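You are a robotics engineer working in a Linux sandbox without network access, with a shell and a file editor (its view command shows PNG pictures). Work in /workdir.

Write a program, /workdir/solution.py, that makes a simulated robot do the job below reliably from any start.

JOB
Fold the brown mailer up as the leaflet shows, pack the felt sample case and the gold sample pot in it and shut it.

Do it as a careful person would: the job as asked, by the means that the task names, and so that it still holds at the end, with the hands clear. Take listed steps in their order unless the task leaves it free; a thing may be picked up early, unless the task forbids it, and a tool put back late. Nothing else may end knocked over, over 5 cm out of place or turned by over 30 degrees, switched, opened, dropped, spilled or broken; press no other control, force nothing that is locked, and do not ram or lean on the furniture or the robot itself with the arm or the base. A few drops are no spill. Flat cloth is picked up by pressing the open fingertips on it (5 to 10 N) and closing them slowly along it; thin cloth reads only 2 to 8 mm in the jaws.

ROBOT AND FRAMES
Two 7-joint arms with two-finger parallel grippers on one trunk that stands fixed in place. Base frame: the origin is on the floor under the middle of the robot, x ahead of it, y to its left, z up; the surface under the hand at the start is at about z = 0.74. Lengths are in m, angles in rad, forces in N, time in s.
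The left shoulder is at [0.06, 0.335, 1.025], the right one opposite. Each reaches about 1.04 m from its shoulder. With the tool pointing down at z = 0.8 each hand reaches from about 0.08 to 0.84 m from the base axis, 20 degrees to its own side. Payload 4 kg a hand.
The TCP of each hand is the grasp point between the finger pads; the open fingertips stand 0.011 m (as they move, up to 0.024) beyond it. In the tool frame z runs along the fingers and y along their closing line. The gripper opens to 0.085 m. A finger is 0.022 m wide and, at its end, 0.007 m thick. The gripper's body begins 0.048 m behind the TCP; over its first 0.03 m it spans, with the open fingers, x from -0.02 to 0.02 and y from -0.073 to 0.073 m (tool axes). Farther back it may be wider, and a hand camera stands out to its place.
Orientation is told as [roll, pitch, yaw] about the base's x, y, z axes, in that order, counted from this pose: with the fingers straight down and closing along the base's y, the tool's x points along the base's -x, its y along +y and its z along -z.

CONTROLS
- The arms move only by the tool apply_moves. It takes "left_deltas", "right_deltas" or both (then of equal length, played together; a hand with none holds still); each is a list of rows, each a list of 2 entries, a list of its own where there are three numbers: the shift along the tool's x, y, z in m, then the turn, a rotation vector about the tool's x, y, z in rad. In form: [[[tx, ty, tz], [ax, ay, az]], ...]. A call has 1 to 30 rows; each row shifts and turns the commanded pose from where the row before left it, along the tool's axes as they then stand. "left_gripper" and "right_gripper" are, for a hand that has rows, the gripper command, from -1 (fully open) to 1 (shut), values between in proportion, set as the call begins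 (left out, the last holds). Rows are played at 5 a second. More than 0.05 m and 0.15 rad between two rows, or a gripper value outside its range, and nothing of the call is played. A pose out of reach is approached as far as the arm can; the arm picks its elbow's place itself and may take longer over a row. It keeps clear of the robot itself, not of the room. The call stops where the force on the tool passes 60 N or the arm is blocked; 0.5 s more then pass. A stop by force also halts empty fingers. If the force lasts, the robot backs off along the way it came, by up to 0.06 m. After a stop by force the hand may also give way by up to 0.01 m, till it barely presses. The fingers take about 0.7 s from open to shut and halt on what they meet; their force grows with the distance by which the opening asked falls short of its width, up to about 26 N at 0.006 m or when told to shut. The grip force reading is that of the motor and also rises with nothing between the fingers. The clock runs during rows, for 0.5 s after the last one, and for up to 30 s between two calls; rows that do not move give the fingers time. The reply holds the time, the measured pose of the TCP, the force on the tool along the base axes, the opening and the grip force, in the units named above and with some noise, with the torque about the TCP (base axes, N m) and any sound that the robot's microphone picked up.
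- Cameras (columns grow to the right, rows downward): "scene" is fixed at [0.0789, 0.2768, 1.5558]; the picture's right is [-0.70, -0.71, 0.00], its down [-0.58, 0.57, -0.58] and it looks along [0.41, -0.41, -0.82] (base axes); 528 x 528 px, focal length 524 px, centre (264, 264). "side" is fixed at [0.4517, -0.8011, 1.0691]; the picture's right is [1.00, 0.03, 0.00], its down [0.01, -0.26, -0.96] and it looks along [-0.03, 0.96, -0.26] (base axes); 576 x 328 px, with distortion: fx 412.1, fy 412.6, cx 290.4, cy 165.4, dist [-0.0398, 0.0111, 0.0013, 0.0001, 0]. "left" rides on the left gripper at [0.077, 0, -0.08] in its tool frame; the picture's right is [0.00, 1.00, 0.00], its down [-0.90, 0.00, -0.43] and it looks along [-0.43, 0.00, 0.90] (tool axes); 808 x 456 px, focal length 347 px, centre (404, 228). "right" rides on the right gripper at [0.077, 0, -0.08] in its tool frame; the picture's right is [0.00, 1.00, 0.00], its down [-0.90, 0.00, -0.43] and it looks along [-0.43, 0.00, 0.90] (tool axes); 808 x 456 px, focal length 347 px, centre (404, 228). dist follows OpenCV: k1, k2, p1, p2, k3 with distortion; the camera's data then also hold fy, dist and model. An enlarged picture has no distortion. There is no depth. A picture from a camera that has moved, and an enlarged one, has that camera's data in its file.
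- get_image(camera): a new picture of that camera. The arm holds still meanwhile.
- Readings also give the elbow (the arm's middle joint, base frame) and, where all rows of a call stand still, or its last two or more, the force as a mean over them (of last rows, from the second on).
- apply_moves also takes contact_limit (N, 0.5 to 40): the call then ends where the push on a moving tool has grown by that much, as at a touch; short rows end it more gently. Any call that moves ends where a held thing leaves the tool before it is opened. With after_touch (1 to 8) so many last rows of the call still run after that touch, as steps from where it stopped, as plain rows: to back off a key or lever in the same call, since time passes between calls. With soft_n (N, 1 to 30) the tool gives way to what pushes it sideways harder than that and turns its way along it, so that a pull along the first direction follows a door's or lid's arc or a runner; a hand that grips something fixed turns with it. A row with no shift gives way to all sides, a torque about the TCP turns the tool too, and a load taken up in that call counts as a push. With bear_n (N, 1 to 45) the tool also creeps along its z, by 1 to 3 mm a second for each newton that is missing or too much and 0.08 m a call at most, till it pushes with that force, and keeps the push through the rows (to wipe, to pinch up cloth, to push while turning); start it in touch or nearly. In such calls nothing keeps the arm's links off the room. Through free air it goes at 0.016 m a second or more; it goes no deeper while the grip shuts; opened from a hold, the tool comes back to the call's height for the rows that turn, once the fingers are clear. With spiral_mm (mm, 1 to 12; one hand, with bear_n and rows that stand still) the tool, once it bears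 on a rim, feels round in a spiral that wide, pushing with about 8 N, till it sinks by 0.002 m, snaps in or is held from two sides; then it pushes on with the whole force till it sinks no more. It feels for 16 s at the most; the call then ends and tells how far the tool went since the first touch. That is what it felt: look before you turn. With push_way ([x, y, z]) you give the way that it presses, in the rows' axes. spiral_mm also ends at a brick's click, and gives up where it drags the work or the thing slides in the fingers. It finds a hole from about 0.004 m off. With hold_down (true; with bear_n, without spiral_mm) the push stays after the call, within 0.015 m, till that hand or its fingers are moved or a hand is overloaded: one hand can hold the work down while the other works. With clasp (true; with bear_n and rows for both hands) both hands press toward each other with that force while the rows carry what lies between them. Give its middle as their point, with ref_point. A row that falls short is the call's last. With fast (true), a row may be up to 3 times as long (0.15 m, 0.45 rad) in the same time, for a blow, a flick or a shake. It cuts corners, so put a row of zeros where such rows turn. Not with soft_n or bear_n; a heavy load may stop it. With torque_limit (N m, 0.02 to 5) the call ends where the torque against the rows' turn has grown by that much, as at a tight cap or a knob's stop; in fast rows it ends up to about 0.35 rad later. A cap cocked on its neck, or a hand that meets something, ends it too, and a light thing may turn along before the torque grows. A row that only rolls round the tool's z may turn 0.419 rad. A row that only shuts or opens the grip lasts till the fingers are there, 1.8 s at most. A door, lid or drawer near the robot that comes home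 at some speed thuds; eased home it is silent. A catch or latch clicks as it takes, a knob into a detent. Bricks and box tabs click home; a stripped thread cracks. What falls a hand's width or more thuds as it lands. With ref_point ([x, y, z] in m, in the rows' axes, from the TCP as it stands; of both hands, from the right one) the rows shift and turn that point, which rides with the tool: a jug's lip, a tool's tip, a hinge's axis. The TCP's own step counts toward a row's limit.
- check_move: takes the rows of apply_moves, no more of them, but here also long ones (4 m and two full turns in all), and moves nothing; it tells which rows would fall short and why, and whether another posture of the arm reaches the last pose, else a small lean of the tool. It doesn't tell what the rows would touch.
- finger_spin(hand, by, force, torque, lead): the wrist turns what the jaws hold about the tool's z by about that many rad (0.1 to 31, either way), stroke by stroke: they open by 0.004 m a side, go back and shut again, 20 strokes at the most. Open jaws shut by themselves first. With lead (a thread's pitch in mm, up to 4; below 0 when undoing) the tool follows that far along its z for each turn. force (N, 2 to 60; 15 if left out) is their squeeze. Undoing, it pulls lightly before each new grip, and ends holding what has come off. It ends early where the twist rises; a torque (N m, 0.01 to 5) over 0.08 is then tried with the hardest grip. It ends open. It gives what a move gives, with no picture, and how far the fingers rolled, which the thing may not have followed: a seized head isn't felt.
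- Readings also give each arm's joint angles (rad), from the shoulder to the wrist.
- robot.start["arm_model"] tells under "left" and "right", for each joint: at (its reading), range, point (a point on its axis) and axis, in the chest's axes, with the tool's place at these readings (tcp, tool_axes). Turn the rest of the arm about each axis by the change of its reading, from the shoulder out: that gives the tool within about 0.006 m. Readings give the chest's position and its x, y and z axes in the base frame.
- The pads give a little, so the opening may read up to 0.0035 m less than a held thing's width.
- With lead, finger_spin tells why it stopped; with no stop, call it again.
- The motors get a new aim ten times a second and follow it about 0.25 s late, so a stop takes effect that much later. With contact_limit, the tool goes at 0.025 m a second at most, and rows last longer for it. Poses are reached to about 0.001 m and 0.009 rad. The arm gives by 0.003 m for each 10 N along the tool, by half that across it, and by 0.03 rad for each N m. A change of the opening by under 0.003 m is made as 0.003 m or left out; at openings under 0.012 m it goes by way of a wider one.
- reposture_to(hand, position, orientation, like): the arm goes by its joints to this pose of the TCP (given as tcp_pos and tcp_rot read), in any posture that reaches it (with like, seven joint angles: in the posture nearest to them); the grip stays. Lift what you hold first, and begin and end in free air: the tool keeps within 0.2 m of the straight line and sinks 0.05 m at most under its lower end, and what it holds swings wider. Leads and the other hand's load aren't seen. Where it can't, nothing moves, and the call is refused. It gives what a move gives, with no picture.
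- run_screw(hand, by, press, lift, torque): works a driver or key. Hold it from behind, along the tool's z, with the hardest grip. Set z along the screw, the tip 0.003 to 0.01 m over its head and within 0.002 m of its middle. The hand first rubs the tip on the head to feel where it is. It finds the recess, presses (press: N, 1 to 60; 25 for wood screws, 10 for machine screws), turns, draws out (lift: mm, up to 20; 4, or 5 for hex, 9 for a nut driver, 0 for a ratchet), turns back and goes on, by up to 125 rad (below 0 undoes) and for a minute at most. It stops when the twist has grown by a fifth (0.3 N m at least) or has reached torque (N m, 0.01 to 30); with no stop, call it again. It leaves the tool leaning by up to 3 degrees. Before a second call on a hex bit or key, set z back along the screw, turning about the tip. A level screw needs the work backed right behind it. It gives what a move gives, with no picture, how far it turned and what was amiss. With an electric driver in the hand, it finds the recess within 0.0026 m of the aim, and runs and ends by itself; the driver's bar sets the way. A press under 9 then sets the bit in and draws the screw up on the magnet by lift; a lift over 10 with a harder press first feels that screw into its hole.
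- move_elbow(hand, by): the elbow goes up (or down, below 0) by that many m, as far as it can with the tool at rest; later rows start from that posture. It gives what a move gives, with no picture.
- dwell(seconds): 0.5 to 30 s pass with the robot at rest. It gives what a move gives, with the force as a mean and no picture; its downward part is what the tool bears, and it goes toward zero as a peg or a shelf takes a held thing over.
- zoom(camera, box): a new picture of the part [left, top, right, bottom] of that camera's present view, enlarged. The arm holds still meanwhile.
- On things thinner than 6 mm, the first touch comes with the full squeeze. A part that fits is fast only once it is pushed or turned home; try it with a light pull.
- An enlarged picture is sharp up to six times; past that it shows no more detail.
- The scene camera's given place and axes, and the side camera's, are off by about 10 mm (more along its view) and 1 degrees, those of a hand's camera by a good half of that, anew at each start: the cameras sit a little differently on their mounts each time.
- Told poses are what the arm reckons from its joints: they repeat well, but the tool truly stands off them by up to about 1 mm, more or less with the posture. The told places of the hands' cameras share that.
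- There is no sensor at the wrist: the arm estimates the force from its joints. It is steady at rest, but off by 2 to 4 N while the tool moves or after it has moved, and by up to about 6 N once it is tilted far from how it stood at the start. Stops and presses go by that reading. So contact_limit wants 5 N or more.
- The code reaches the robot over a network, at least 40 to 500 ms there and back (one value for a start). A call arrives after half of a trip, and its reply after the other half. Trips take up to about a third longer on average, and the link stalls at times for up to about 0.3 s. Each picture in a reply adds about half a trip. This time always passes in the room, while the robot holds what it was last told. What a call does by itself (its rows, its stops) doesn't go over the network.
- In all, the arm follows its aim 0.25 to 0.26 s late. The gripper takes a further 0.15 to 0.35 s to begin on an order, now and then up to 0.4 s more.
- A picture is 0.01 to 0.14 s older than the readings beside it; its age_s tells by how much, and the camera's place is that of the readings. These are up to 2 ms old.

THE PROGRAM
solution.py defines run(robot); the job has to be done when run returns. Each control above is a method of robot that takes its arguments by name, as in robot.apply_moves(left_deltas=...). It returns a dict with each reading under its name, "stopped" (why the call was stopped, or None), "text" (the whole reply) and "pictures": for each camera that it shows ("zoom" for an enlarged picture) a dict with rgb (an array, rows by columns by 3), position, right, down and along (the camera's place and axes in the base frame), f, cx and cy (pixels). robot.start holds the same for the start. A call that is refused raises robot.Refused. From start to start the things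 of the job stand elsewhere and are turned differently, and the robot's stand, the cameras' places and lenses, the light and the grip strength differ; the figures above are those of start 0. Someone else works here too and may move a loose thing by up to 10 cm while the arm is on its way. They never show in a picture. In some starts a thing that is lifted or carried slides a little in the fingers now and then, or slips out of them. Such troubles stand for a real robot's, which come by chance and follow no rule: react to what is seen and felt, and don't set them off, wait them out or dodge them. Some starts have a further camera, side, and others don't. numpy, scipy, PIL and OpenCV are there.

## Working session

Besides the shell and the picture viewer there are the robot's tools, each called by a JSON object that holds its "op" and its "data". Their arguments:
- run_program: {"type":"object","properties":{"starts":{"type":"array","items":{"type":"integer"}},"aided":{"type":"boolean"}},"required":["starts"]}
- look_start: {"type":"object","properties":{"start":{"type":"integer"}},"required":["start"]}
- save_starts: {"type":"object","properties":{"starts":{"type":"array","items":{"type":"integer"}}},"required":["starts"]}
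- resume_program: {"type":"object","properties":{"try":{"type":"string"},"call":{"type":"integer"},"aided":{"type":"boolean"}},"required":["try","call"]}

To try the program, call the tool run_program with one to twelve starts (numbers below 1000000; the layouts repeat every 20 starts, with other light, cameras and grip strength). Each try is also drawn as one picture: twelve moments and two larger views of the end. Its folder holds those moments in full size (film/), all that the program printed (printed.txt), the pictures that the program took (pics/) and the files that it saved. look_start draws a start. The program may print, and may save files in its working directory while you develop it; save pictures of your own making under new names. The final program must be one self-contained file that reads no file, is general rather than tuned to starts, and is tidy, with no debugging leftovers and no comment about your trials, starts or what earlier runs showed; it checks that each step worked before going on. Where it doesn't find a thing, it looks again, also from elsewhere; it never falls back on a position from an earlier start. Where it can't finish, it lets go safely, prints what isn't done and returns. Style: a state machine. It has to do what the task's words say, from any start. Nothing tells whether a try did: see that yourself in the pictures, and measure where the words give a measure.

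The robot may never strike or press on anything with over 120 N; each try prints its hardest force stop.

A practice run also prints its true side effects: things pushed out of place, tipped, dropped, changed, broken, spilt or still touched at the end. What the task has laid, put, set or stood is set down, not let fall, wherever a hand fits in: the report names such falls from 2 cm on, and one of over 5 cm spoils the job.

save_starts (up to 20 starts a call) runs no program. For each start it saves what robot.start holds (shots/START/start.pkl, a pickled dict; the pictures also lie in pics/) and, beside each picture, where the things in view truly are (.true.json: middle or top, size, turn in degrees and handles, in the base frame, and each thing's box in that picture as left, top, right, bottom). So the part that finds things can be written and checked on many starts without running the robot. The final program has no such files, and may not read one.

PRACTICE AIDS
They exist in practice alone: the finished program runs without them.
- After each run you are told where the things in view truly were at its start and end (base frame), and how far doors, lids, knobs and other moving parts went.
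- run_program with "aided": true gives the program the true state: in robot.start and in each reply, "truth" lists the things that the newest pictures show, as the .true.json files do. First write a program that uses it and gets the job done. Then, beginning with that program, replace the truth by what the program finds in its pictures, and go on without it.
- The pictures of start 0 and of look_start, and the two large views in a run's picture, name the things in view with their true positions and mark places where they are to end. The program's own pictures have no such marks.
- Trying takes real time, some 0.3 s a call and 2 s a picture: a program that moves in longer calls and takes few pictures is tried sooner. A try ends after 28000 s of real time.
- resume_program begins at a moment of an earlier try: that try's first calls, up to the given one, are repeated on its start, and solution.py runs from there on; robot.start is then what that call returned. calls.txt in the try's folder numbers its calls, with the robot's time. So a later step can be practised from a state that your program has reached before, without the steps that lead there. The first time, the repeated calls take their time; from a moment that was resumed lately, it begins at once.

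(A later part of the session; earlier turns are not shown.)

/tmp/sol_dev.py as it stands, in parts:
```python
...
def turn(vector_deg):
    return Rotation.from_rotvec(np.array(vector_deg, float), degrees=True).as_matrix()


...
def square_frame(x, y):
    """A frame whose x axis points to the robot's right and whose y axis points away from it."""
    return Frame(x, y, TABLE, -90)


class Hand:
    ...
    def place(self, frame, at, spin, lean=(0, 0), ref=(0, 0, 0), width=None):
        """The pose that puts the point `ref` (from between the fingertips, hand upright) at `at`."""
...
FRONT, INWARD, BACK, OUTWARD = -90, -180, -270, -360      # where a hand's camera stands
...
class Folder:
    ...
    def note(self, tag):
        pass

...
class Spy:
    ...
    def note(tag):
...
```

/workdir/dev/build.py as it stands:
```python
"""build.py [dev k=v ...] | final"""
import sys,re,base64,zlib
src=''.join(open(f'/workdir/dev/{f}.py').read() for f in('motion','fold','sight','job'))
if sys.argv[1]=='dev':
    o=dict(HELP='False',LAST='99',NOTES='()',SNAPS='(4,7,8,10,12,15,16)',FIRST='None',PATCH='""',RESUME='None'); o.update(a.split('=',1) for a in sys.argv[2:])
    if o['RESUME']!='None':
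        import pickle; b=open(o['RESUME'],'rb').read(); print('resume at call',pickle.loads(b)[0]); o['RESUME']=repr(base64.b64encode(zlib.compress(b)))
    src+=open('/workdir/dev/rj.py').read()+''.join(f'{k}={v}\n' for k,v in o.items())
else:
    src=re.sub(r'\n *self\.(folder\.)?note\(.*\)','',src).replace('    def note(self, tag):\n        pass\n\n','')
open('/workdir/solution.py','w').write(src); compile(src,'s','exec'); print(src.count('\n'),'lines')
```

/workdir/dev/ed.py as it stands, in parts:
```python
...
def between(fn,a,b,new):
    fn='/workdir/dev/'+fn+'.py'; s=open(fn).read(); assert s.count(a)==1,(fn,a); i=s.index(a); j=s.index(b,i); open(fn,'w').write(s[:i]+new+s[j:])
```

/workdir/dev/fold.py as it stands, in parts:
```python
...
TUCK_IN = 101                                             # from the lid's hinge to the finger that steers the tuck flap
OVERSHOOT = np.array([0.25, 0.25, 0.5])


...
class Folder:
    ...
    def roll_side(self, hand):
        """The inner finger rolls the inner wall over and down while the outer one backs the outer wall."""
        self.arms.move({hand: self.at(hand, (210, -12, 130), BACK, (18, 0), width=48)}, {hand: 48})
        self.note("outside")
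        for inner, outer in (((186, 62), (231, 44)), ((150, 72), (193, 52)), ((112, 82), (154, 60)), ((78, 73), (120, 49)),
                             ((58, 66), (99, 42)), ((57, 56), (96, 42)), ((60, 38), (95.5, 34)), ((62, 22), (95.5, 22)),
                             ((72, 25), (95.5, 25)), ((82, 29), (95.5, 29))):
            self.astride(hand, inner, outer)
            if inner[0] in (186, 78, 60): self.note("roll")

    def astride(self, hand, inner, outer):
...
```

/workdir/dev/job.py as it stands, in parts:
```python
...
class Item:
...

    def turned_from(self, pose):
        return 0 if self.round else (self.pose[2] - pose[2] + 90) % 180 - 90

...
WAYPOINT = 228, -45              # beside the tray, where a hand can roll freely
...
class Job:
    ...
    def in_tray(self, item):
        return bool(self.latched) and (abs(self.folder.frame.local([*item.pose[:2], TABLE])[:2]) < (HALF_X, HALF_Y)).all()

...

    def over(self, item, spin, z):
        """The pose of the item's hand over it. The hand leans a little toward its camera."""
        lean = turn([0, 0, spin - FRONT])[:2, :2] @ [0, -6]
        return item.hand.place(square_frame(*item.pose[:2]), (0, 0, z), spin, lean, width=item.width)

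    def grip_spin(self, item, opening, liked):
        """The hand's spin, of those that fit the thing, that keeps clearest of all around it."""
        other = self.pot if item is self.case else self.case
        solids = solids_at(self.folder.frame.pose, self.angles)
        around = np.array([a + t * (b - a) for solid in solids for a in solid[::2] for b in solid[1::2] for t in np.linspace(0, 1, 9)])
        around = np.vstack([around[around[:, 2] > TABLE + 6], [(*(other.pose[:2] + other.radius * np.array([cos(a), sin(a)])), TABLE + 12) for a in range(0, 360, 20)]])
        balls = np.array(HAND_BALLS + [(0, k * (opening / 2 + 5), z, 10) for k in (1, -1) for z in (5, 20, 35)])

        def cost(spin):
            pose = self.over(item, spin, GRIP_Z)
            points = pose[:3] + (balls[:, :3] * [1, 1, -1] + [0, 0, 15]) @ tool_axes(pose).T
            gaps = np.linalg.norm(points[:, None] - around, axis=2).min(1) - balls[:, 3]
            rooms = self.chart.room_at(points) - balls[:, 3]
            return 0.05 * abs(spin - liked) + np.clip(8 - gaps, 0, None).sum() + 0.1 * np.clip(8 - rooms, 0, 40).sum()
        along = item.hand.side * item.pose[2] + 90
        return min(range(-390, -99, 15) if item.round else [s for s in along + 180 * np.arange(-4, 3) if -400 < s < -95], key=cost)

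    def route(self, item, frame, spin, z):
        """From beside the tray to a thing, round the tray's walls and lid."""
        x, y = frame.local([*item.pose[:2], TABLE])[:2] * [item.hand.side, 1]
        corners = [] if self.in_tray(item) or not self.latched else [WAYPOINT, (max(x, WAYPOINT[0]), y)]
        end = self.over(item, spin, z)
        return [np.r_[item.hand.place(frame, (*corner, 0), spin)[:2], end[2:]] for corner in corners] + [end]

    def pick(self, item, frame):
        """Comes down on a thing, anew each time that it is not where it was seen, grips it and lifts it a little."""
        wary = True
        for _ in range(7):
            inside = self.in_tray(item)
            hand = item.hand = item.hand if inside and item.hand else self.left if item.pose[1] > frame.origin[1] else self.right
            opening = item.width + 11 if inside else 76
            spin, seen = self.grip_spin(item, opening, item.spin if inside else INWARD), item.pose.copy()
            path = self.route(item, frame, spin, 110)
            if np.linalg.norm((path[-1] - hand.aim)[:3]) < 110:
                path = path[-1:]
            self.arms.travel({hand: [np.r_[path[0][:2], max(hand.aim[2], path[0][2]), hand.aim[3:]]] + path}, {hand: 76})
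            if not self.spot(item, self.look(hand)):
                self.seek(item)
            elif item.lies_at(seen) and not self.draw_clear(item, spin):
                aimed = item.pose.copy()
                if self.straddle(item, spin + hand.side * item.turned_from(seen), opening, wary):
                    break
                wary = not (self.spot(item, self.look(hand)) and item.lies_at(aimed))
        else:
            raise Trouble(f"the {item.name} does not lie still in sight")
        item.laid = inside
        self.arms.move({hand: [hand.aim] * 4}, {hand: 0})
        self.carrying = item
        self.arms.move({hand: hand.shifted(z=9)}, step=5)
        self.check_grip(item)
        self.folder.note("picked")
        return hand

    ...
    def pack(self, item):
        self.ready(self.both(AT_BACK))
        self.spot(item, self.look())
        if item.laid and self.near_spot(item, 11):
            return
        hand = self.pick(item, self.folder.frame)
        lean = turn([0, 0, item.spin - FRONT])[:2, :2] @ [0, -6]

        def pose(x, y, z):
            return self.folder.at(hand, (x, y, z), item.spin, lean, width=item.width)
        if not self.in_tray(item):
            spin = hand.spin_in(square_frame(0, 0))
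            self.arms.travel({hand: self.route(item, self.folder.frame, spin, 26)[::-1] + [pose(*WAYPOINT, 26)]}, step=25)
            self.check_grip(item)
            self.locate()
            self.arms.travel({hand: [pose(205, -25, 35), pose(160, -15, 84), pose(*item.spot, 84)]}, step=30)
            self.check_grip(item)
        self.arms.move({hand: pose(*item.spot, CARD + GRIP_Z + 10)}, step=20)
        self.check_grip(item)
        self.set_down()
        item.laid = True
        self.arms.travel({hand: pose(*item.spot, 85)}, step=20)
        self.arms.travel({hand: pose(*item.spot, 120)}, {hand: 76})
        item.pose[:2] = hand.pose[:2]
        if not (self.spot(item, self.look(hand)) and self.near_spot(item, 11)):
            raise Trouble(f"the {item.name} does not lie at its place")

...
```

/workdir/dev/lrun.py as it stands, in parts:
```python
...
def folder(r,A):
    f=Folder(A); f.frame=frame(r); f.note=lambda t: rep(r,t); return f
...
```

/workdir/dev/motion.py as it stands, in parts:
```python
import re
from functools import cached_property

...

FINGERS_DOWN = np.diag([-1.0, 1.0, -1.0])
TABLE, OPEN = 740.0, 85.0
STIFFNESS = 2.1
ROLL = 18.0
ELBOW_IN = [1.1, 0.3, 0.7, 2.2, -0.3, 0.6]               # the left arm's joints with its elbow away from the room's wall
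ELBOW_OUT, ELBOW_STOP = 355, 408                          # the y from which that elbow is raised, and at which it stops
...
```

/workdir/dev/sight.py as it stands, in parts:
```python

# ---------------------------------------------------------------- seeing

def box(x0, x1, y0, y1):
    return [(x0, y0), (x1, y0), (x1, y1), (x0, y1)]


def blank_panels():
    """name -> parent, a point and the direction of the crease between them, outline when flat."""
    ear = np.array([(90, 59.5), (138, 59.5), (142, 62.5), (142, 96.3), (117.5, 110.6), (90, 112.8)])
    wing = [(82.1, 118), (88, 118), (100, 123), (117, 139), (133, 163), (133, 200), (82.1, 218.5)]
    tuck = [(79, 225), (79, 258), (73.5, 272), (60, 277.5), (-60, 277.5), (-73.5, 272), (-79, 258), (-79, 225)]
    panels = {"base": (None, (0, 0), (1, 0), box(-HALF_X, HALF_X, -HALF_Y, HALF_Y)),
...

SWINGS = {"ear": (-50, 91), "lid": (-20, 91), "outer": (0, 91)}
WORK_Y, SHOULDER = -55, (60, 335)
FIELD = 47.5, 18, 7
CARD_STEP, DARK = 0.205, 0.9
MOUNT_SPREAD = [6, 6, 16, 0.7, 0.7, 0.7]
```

```bash
cd /workdir; python - <<'E'
import sys; sys.path.insert(0,'dev'); from ed import *
sub('sight','''

SWINGS = {"ear": (-50, 91), "lid": (-20, 91), "outer": (0, 91)}
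WORK_Y, SHOULDER = -55, (60, 335)
FIELD = 47.5, 18, 7
CARD_STEP, DARK = 0.205, 0.9
MOUNT_SPREAD = [6, 6, 16, 0.7, 0.7, 0.7]
''','')
sub('sight','''---- seeing

def box(''','''---- seeing

CARD_STEP = 0.205                                         # how much browner card is than the table (log colour ratio)
DARK = 0.9                                                # how much darker than most of a picture tells nothing (log)
MOUNT_SPREAD = [6, 6, 16, 0.7, 0.7, 0.7]                  # how far a hand's camera may sit off its given place and axes
SWINGS = {"ear": (-50, 91), "lid": (-20, 91), "outer": (0, 91)}
FIELD = 47.5, 18, 7                                       # the case's yellow field: length, width and how far off its middle
WORK_Y, SHOULDER = -55, (60, 335)


def box(''')
sub('fold','''            if inner[0] in (186, 78, 60): self.note("roll")
''','')
sub('fold','''OVERSHOOT = np.array([0.25, 0.25, 0.5])
''','''OVERSHOOT = np.array([0.25, 0.25, 0.5])                   # how much farther than the blank the fingertips slide and turn
''')
sub('motion','''import re
from functools''','''"""Folds a roll-end mailer from its flat blank, packs the felt sample case and the gold sample pot in it and shuts it.

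The hands' cameras find the mailer by fitting a folded model of it to their pictures. Card springs back, so each crease
is bent well past its angle. The job is the state machine `Job` at the end. Lengths are in mm, angles in degrees.
"""
import re
from functools''')
sub('motion','''FINGERS_DOWN = np.diag([-1.0, 1.0, -1.0])
TABLE, OPEN = 740.0, 85.0
STIFFNESS = 2.1
ROLL = 18.0
''','''# ---------------------------------------------------------------- moving

FINGERS_DOWN = np.diag([-1.0, 1.0, -1.0])
TABLE, OPEN = 740.0, 85.0
STIFFNESS = 2.1                                           # of a pressing arm, N for each mm
ROLL = 18.0                                               # the turn of a row that only rolls the hand
''')
E
tail -n +1 runs/057_start402/log.txt | bash /tmp/lg | cut -c1-150 | tail -n 42
```

```text
    spot case False [466.  30. 773.] -55.0 84
    spot case False [466.  30. 773.] -55.0 84
    spot case True [468.3  39.9  99.5] [466.  30. 773.] -55.0 84
    spot case False [466.  30. 773.] -55.0 84
    spot case False [466.  30. 773.] -55.0 84
    spot case False [466.  30. 773.] -55.0 84
    spot case True [468.5  40.   98.9] [466.  30. 773.] -55.0 84
    spot case False [466.  30. 773.] -55.0 84
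    spot case False [466.  30. 773.] -55.0 84
    spot case False [466.  30. 773.] -55.0 84
    spot case True [468.1  39.9  99. ] [466.  30. 773.] -55.0 84
    spot case False [466.  30. 773.] -55.0 84
    spot case False [466.  30. 773.] -55.0 84
    spot case False [466.  30. 773.] -55.0 84
    spot case True [468.5  39.8 100.1] [466.  30. 773.] -55.0 84
TROUBLE the felt sample case does not lie still in sight
trouble    #689 t1104 [408   4] -145.0 85 tuck-31 rtop77 rin102 ltop84 lin96 L[-1,1,-2]w85 R[-3,-1,0]w85 E333 q6 [ 0.3 -0.2]
    q [ 0.5  0.2  0.2  1.8 -0.3  0.9 -0.2] [ 0.2  0.1  0.2  1.9 -0.3  0.9  0.1]
    see #695 False 2 [ 50.  -59.    8.4] n24 e1.9 b0.247 d1.7 1.6s tuck(5,-31)
    see #702 False 2 [ 41.5 -52.9  57.2] n68 e1.8 b0.108 d1.1 1.3s tuck(5,-31)
    see #702 False 2 [ 44.4 -53.6  57.4] n49 e1.4 b0.113 d1.3 6.4s front(71,90) tuck(0,-31) rout(53,90) rtop(88,77) rin(80,102) lout(62,90) ltop(11,84
    see #706 False 2 [ 42.9 -45.6  50.1] n118 e1.7 b0.127 d0.8 1.1s tuck(3,-31)
    see #706 False 2 [ 34.7 -42.5  46.9] n156 e2.0 b0.161 d0.4 12.4s tuck(0,-31) rfe(6,90) rout(0,90) rtop(88,77) rin(92,102) lout(68,90) ltop(0,84) l
    see #710 False 2 [ 47.4 -61.9  57.8] n91 e2.0 b0.194 d0.6 1.9s tuck(5,-31)
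    see #710 False 2 [ 40.8 -53.8  55. ] n162 e1.9 b0.128 d0.5 15.9s front(81,90) back(76,91) lid(91,2) tuck(0,-31) rtop(88,77)
    see #713 False 2 [ 46.5 -81.9  52.2] n124 e1.9 b0.119 d0.4 2.2s tuck(-1,-31)
    see #713 False 2 [ 29.4 -82.3  45.2] n137 e1.9 b0.178 d0.4 21.9s front(47,90) tuck(28,-31) rtop(108,77) rin(89,102) lfe(60,90) lout(48,90) ltop(0,
TROUBLE the mailer is not in sight
trouble    #714 t1166 [408   4] -145.0 85 tuck-31 rtop77 rin102 ltop84 lin96 L[1,1,1]w85 R[-3,1,1]w85 E342 q6 [0.3 0.4]
    q [ 0.6  0.   0.1  2.   0.2  0.9 -0.6] [ 0.1 -0.1 -0.   2.1  0.1  0.9 -0.1]
    see #720 False 2 [ 50.4 -74.1  19. ] n21 e2.1 b0.221 d1.2 1.0s tuck(5,-31)
    see #728 False 2 [ 49.6 -52.8  54.8] n89 e1.7 b0.152 d0.9 1.3s tuck(12,-31)
    see #728 False 2 [ 27.3 -56.3  54.9] n67 e2.0 b0.130 d0.8 6.7s lid(94,2) tuck(39,-31) rout(50,90) rtop(30,77) rin(70,102) ltop(100,84)
    see #732 False 2 [ 43.2 -51.8  50.4] n144 e1.6 b0.131 d1.0 1.8s tuck(6,-31)
    see #732 False 2 [ 34.9 -43.2  46.9] n151 e1.9 b0.159 d0.4 11.7s lid(80,2) tuck(0,-31) rfe(6,90) rout(0,90) rtop(88,77) rin(92,102) lout(68,90) lt
    see #735 False 2 [ 47.6 -62.4  57.8] n91 e1.9 b0.193 d0.6 1.3s tuck(5,-31)
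    see #735 False 2 [ 44.3 -53.6  53.7] n185 e2.2 b0.183 d0.5 17.2s front(79,90) back(19,91) lid(78,2) tuck(110,-31) rtop(89,77) lfe(60,90) lout(71,9
    see #738 False 2 [ 50.8 -97.9  50.7] n177 e2.0 b0.119 d0.4 1.5s tuck(5,-31)
    see #738 False 2 [ 35.2 -89.8  45. ] n132 e2.0 b0.163 d0.4 22.3s front(46,90) back(78,91) tuck(20,-31) rtop(109,77) rin(89,102) lfe(70,90) lout(40
TROUBLE the mailer is not in sight
trouble    #739 t1250 [408   4] -145.0 85 tuck-31 rtop77 rin102 ltop84 lin96 L[1,1,1]w85 R[-2,1,1]w85 E341 q6 [0.3 0.4]
    q [ 0.5  0.   0.   2.   0.2  1.  -0.6] [-0.2 -0.1 -0.2  2.   0.1  0.9 -0.1]
```

View /workdir/runs/057_start402/sheet.jpg

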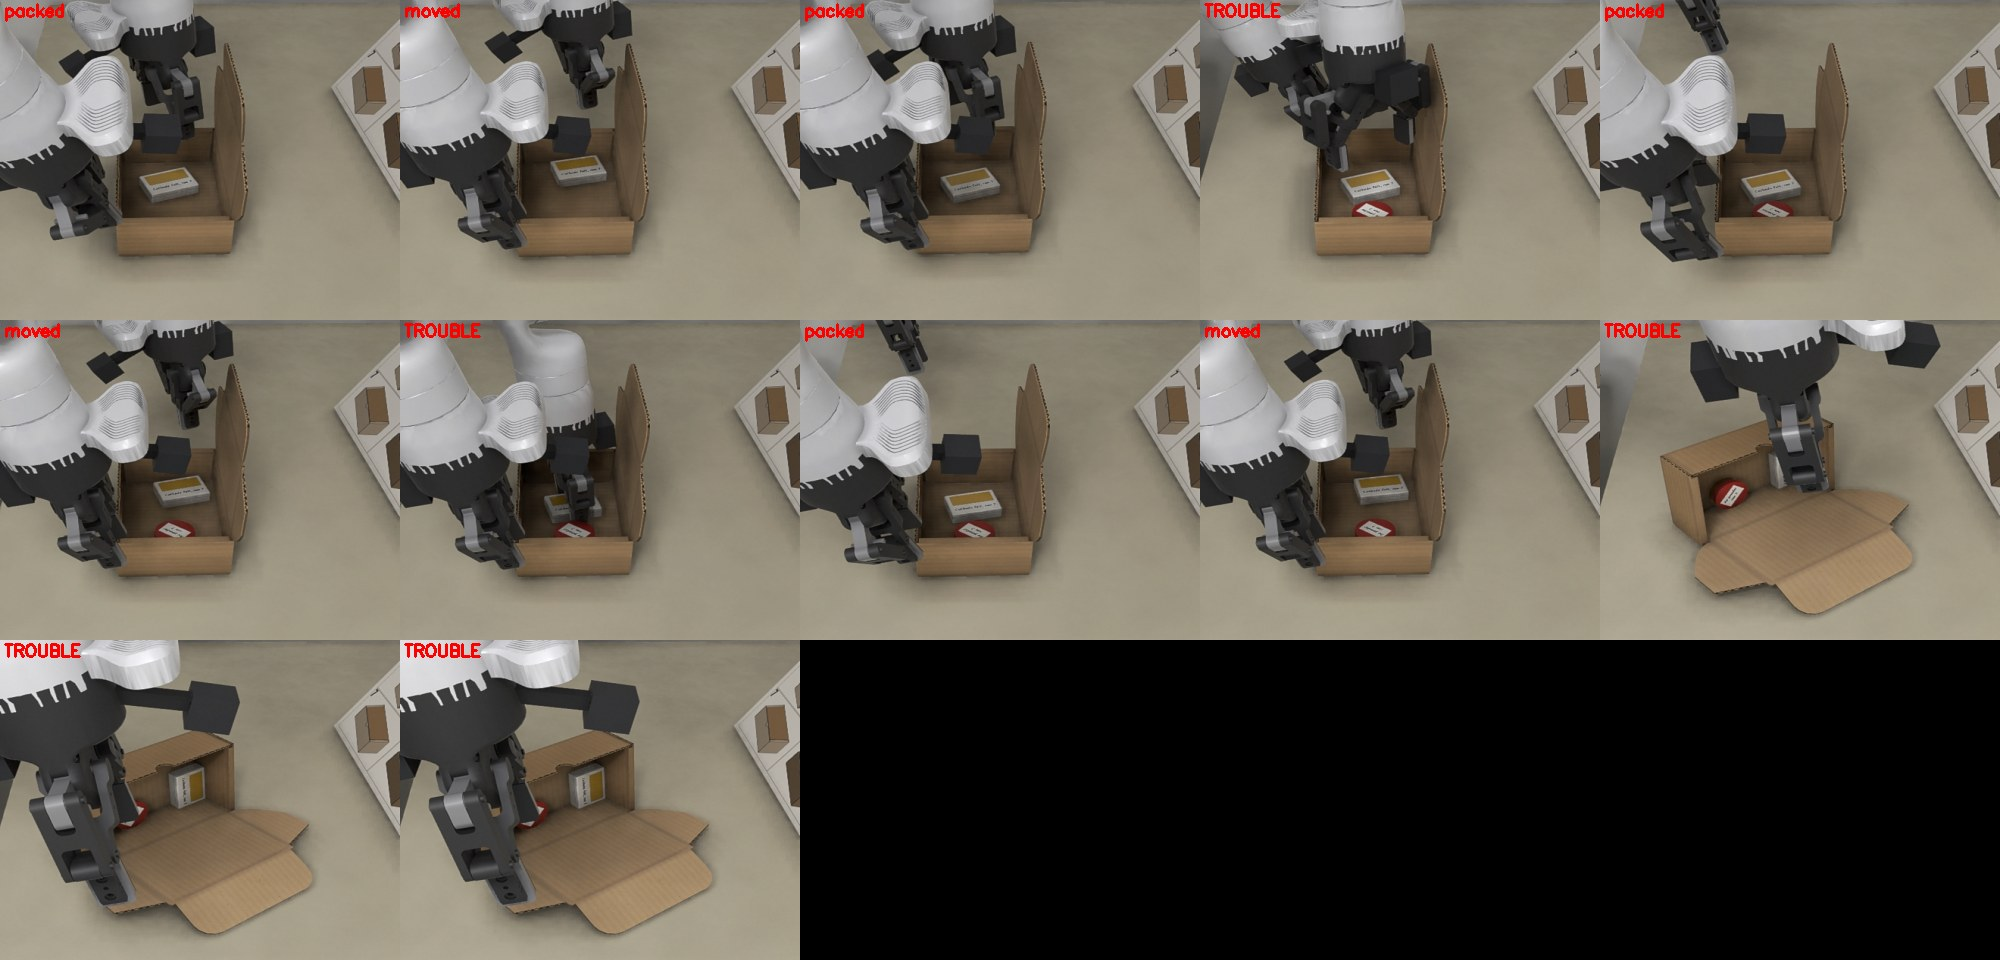

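```bash
cd /workdir; grep -n "" runs/057_start402/log.txt | sed -n '/packed *#573/,$p' | head -24 | bash /tmp/lg | cut -c1-170
```

```text
57:packed     #573 t942 [444 -56] -90.0 0 tuck-3 rtop77 rin102 L[1,0,0]w54 R[-2,1,2]w30 E313 q6 [0.3 0.3]
58:  drawn    #583 t965 [445 -54] -90.0 0 rtop78 rin103 L[-1,-6,4]w0 R[-2,6,1]w9 E291 q6 [ 0.3 -0.2] missl[-1,-5,2,0,0,0] missr[1,3,1,0,0,0]
59:    see #588 True 1 [ 1.4 -0.6  0.1] n152 e0.9 b0.000 d0.1 0.4s
60:  # 594 repost l E 292 [ 0.7  0.2  0.2  2.3 -0.3  0.3 -0.3]
61:    see #597 True 1 [ 1.9 -0.8  0.2] n228 e1.1 b0.000 d0.2 0.6s
62:    spot case True [458.6   0.8   9.9] [458.   2. 751.] 10.0 0
63:    spot case True [470.2  -7.4   4.1] [469.  -7. 751.] 4.0 0
64:    spot case False [476.  -7. 760.] 3.0 12
65:    spot case True [ 470.3 -130.8   22. ] [471.  -6. 751.] 3.0 0
66:    spot case False [452.  50. 770.] -55.0 48
67:    spot case False [466.  30. 773.] -55.0 84
68:    spot case False [466.  30. 773.] -55.0 84
69:    spot case True [468.3  39.9  99.5] [466.  30. 773.] -55.0 84
70:    spot case False [466.  30. 773.] -55.0 84
71:    spot case False [466.  30. 773.] -55.0 84
72:    spot case False [466.  30. 773.] -55.0 84
73:    spot case True [468.5  40.   98.9] [466.  30. 773.] -55.0 84
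74:    spot case False [466.  30. 773.] -55.0 84
75:    spot case False [466.  30. 773.] -55.0 84
76:    spot case False [466.  30. 773.] -55.0 84
77:    spot case True [468.1  39.9  99. ] [466.  30. 773.] -55.0 84
78:    spot case False [466.  30. 773.] -55.0 84
79:    spot case False [466.  30. 773.] -55.0 84
80:    spot case False [466.  30. 773.] -55.0 84
```

```bash
cd /workdir; python - <<'E'
import sys; sys.path.insert(0,'dev'); from ed import *
between('job','    def over(self, item, spin, z):','    def grip_spin(','''    def over(self, item, spin, z):
        return item.hand_pose(square_frame(*item.pose[:2]), (0, 0, z), spin)

    def packing(self, item, x, y, z):
        return item.hand_pose(self.folder.frame, (x, y, z), item.spin)

''')
sub('job','''    def turned_from(self, pose):''','''    def hand_pose(self, frame, at, spin):
        """The pose of its hand, which leans a little toward its camera, with the fingertips at this place."""
        return self.hand.place(frame, at, spin, turn([0, 0, spin - FRONT])[:2, :2] @ [0, -6], width=self.width)

    def turned_from(self, pose):''')
sub('job','''corners = [] if self.in_tray(item) or not self.latched else [WAYPOINT, (max(x, WAYPOINT[0]), y)]''','''corners = [WAYPOINT, (max(x, WAYPOINT[0]), y)] if self.latched else []''')
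sub('job','''            path = self.route(item, frame, spin, 110)
''','''            path = [self.packing(item, *item.spot, 120)] if inside else self.route(item, frame, spin, 110)
''')
between('job','''        lean = turn([0, 0, item.spin - FRONT])[:2, :2] @ [0, -6]

        def pose(x, y, z):''','''        if not self.in_tray(item):''','''        pose = partial(self.packing, item)
''')
sub('motion','from functools import cached_property','from functools import cached_property, partial')
E
sed -n '/    def pack(self/,/    # -- the lid/p' dev/job.py; python dev/build.py dev 'SNAPS=(4,8,10,12,15,16)'
```

```text
    def pack(self, item):
        self.ready(self.both(AT_BACK))
        self.spot(item, self.look())
        if item.laid and self.near_spot(item, 11):
            return
        hand = self.pick(item, self.folder.frame)
        pose = partial(self.packing, item)
        if not self.in_tray(item):
            spin = hand.spin_in(square_frame(0, 0))
            self.arms.travel({hand: self.route(item, self.folder.frame, spin, 26)[::-1] + [pose(*WAYPOINT, 26)]}, step=25)
            self.check_grip(item)
            self.locate()
            self.arms.travel({hand: [pose(205, -25, 35), pose(160, -15, 84), pose(*item.spot, 84)]}, step=30)
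            self.check_grip(item)
        self.arms.move({hand: pose(*item.spot, CARD + GRIP_Z + 10)}, step=20)
        self.check_grip(item)
        self.set_down()
        item.laid = True
        self.arms.travel({hand: pose(*item.spot, 85)}, step=20)
        self.arms.travel({hand: pose(*item.spot, 120)}, {hand: 76})
        item.pose[:2] = hand.pose[:2]
        if not (self.spot(item, self.look(hand)) and self.near_spot(item, 11)):
            raise Trouble(f"the {item.name} does not lie at its place")

    # -- the lid
1801 lines
```

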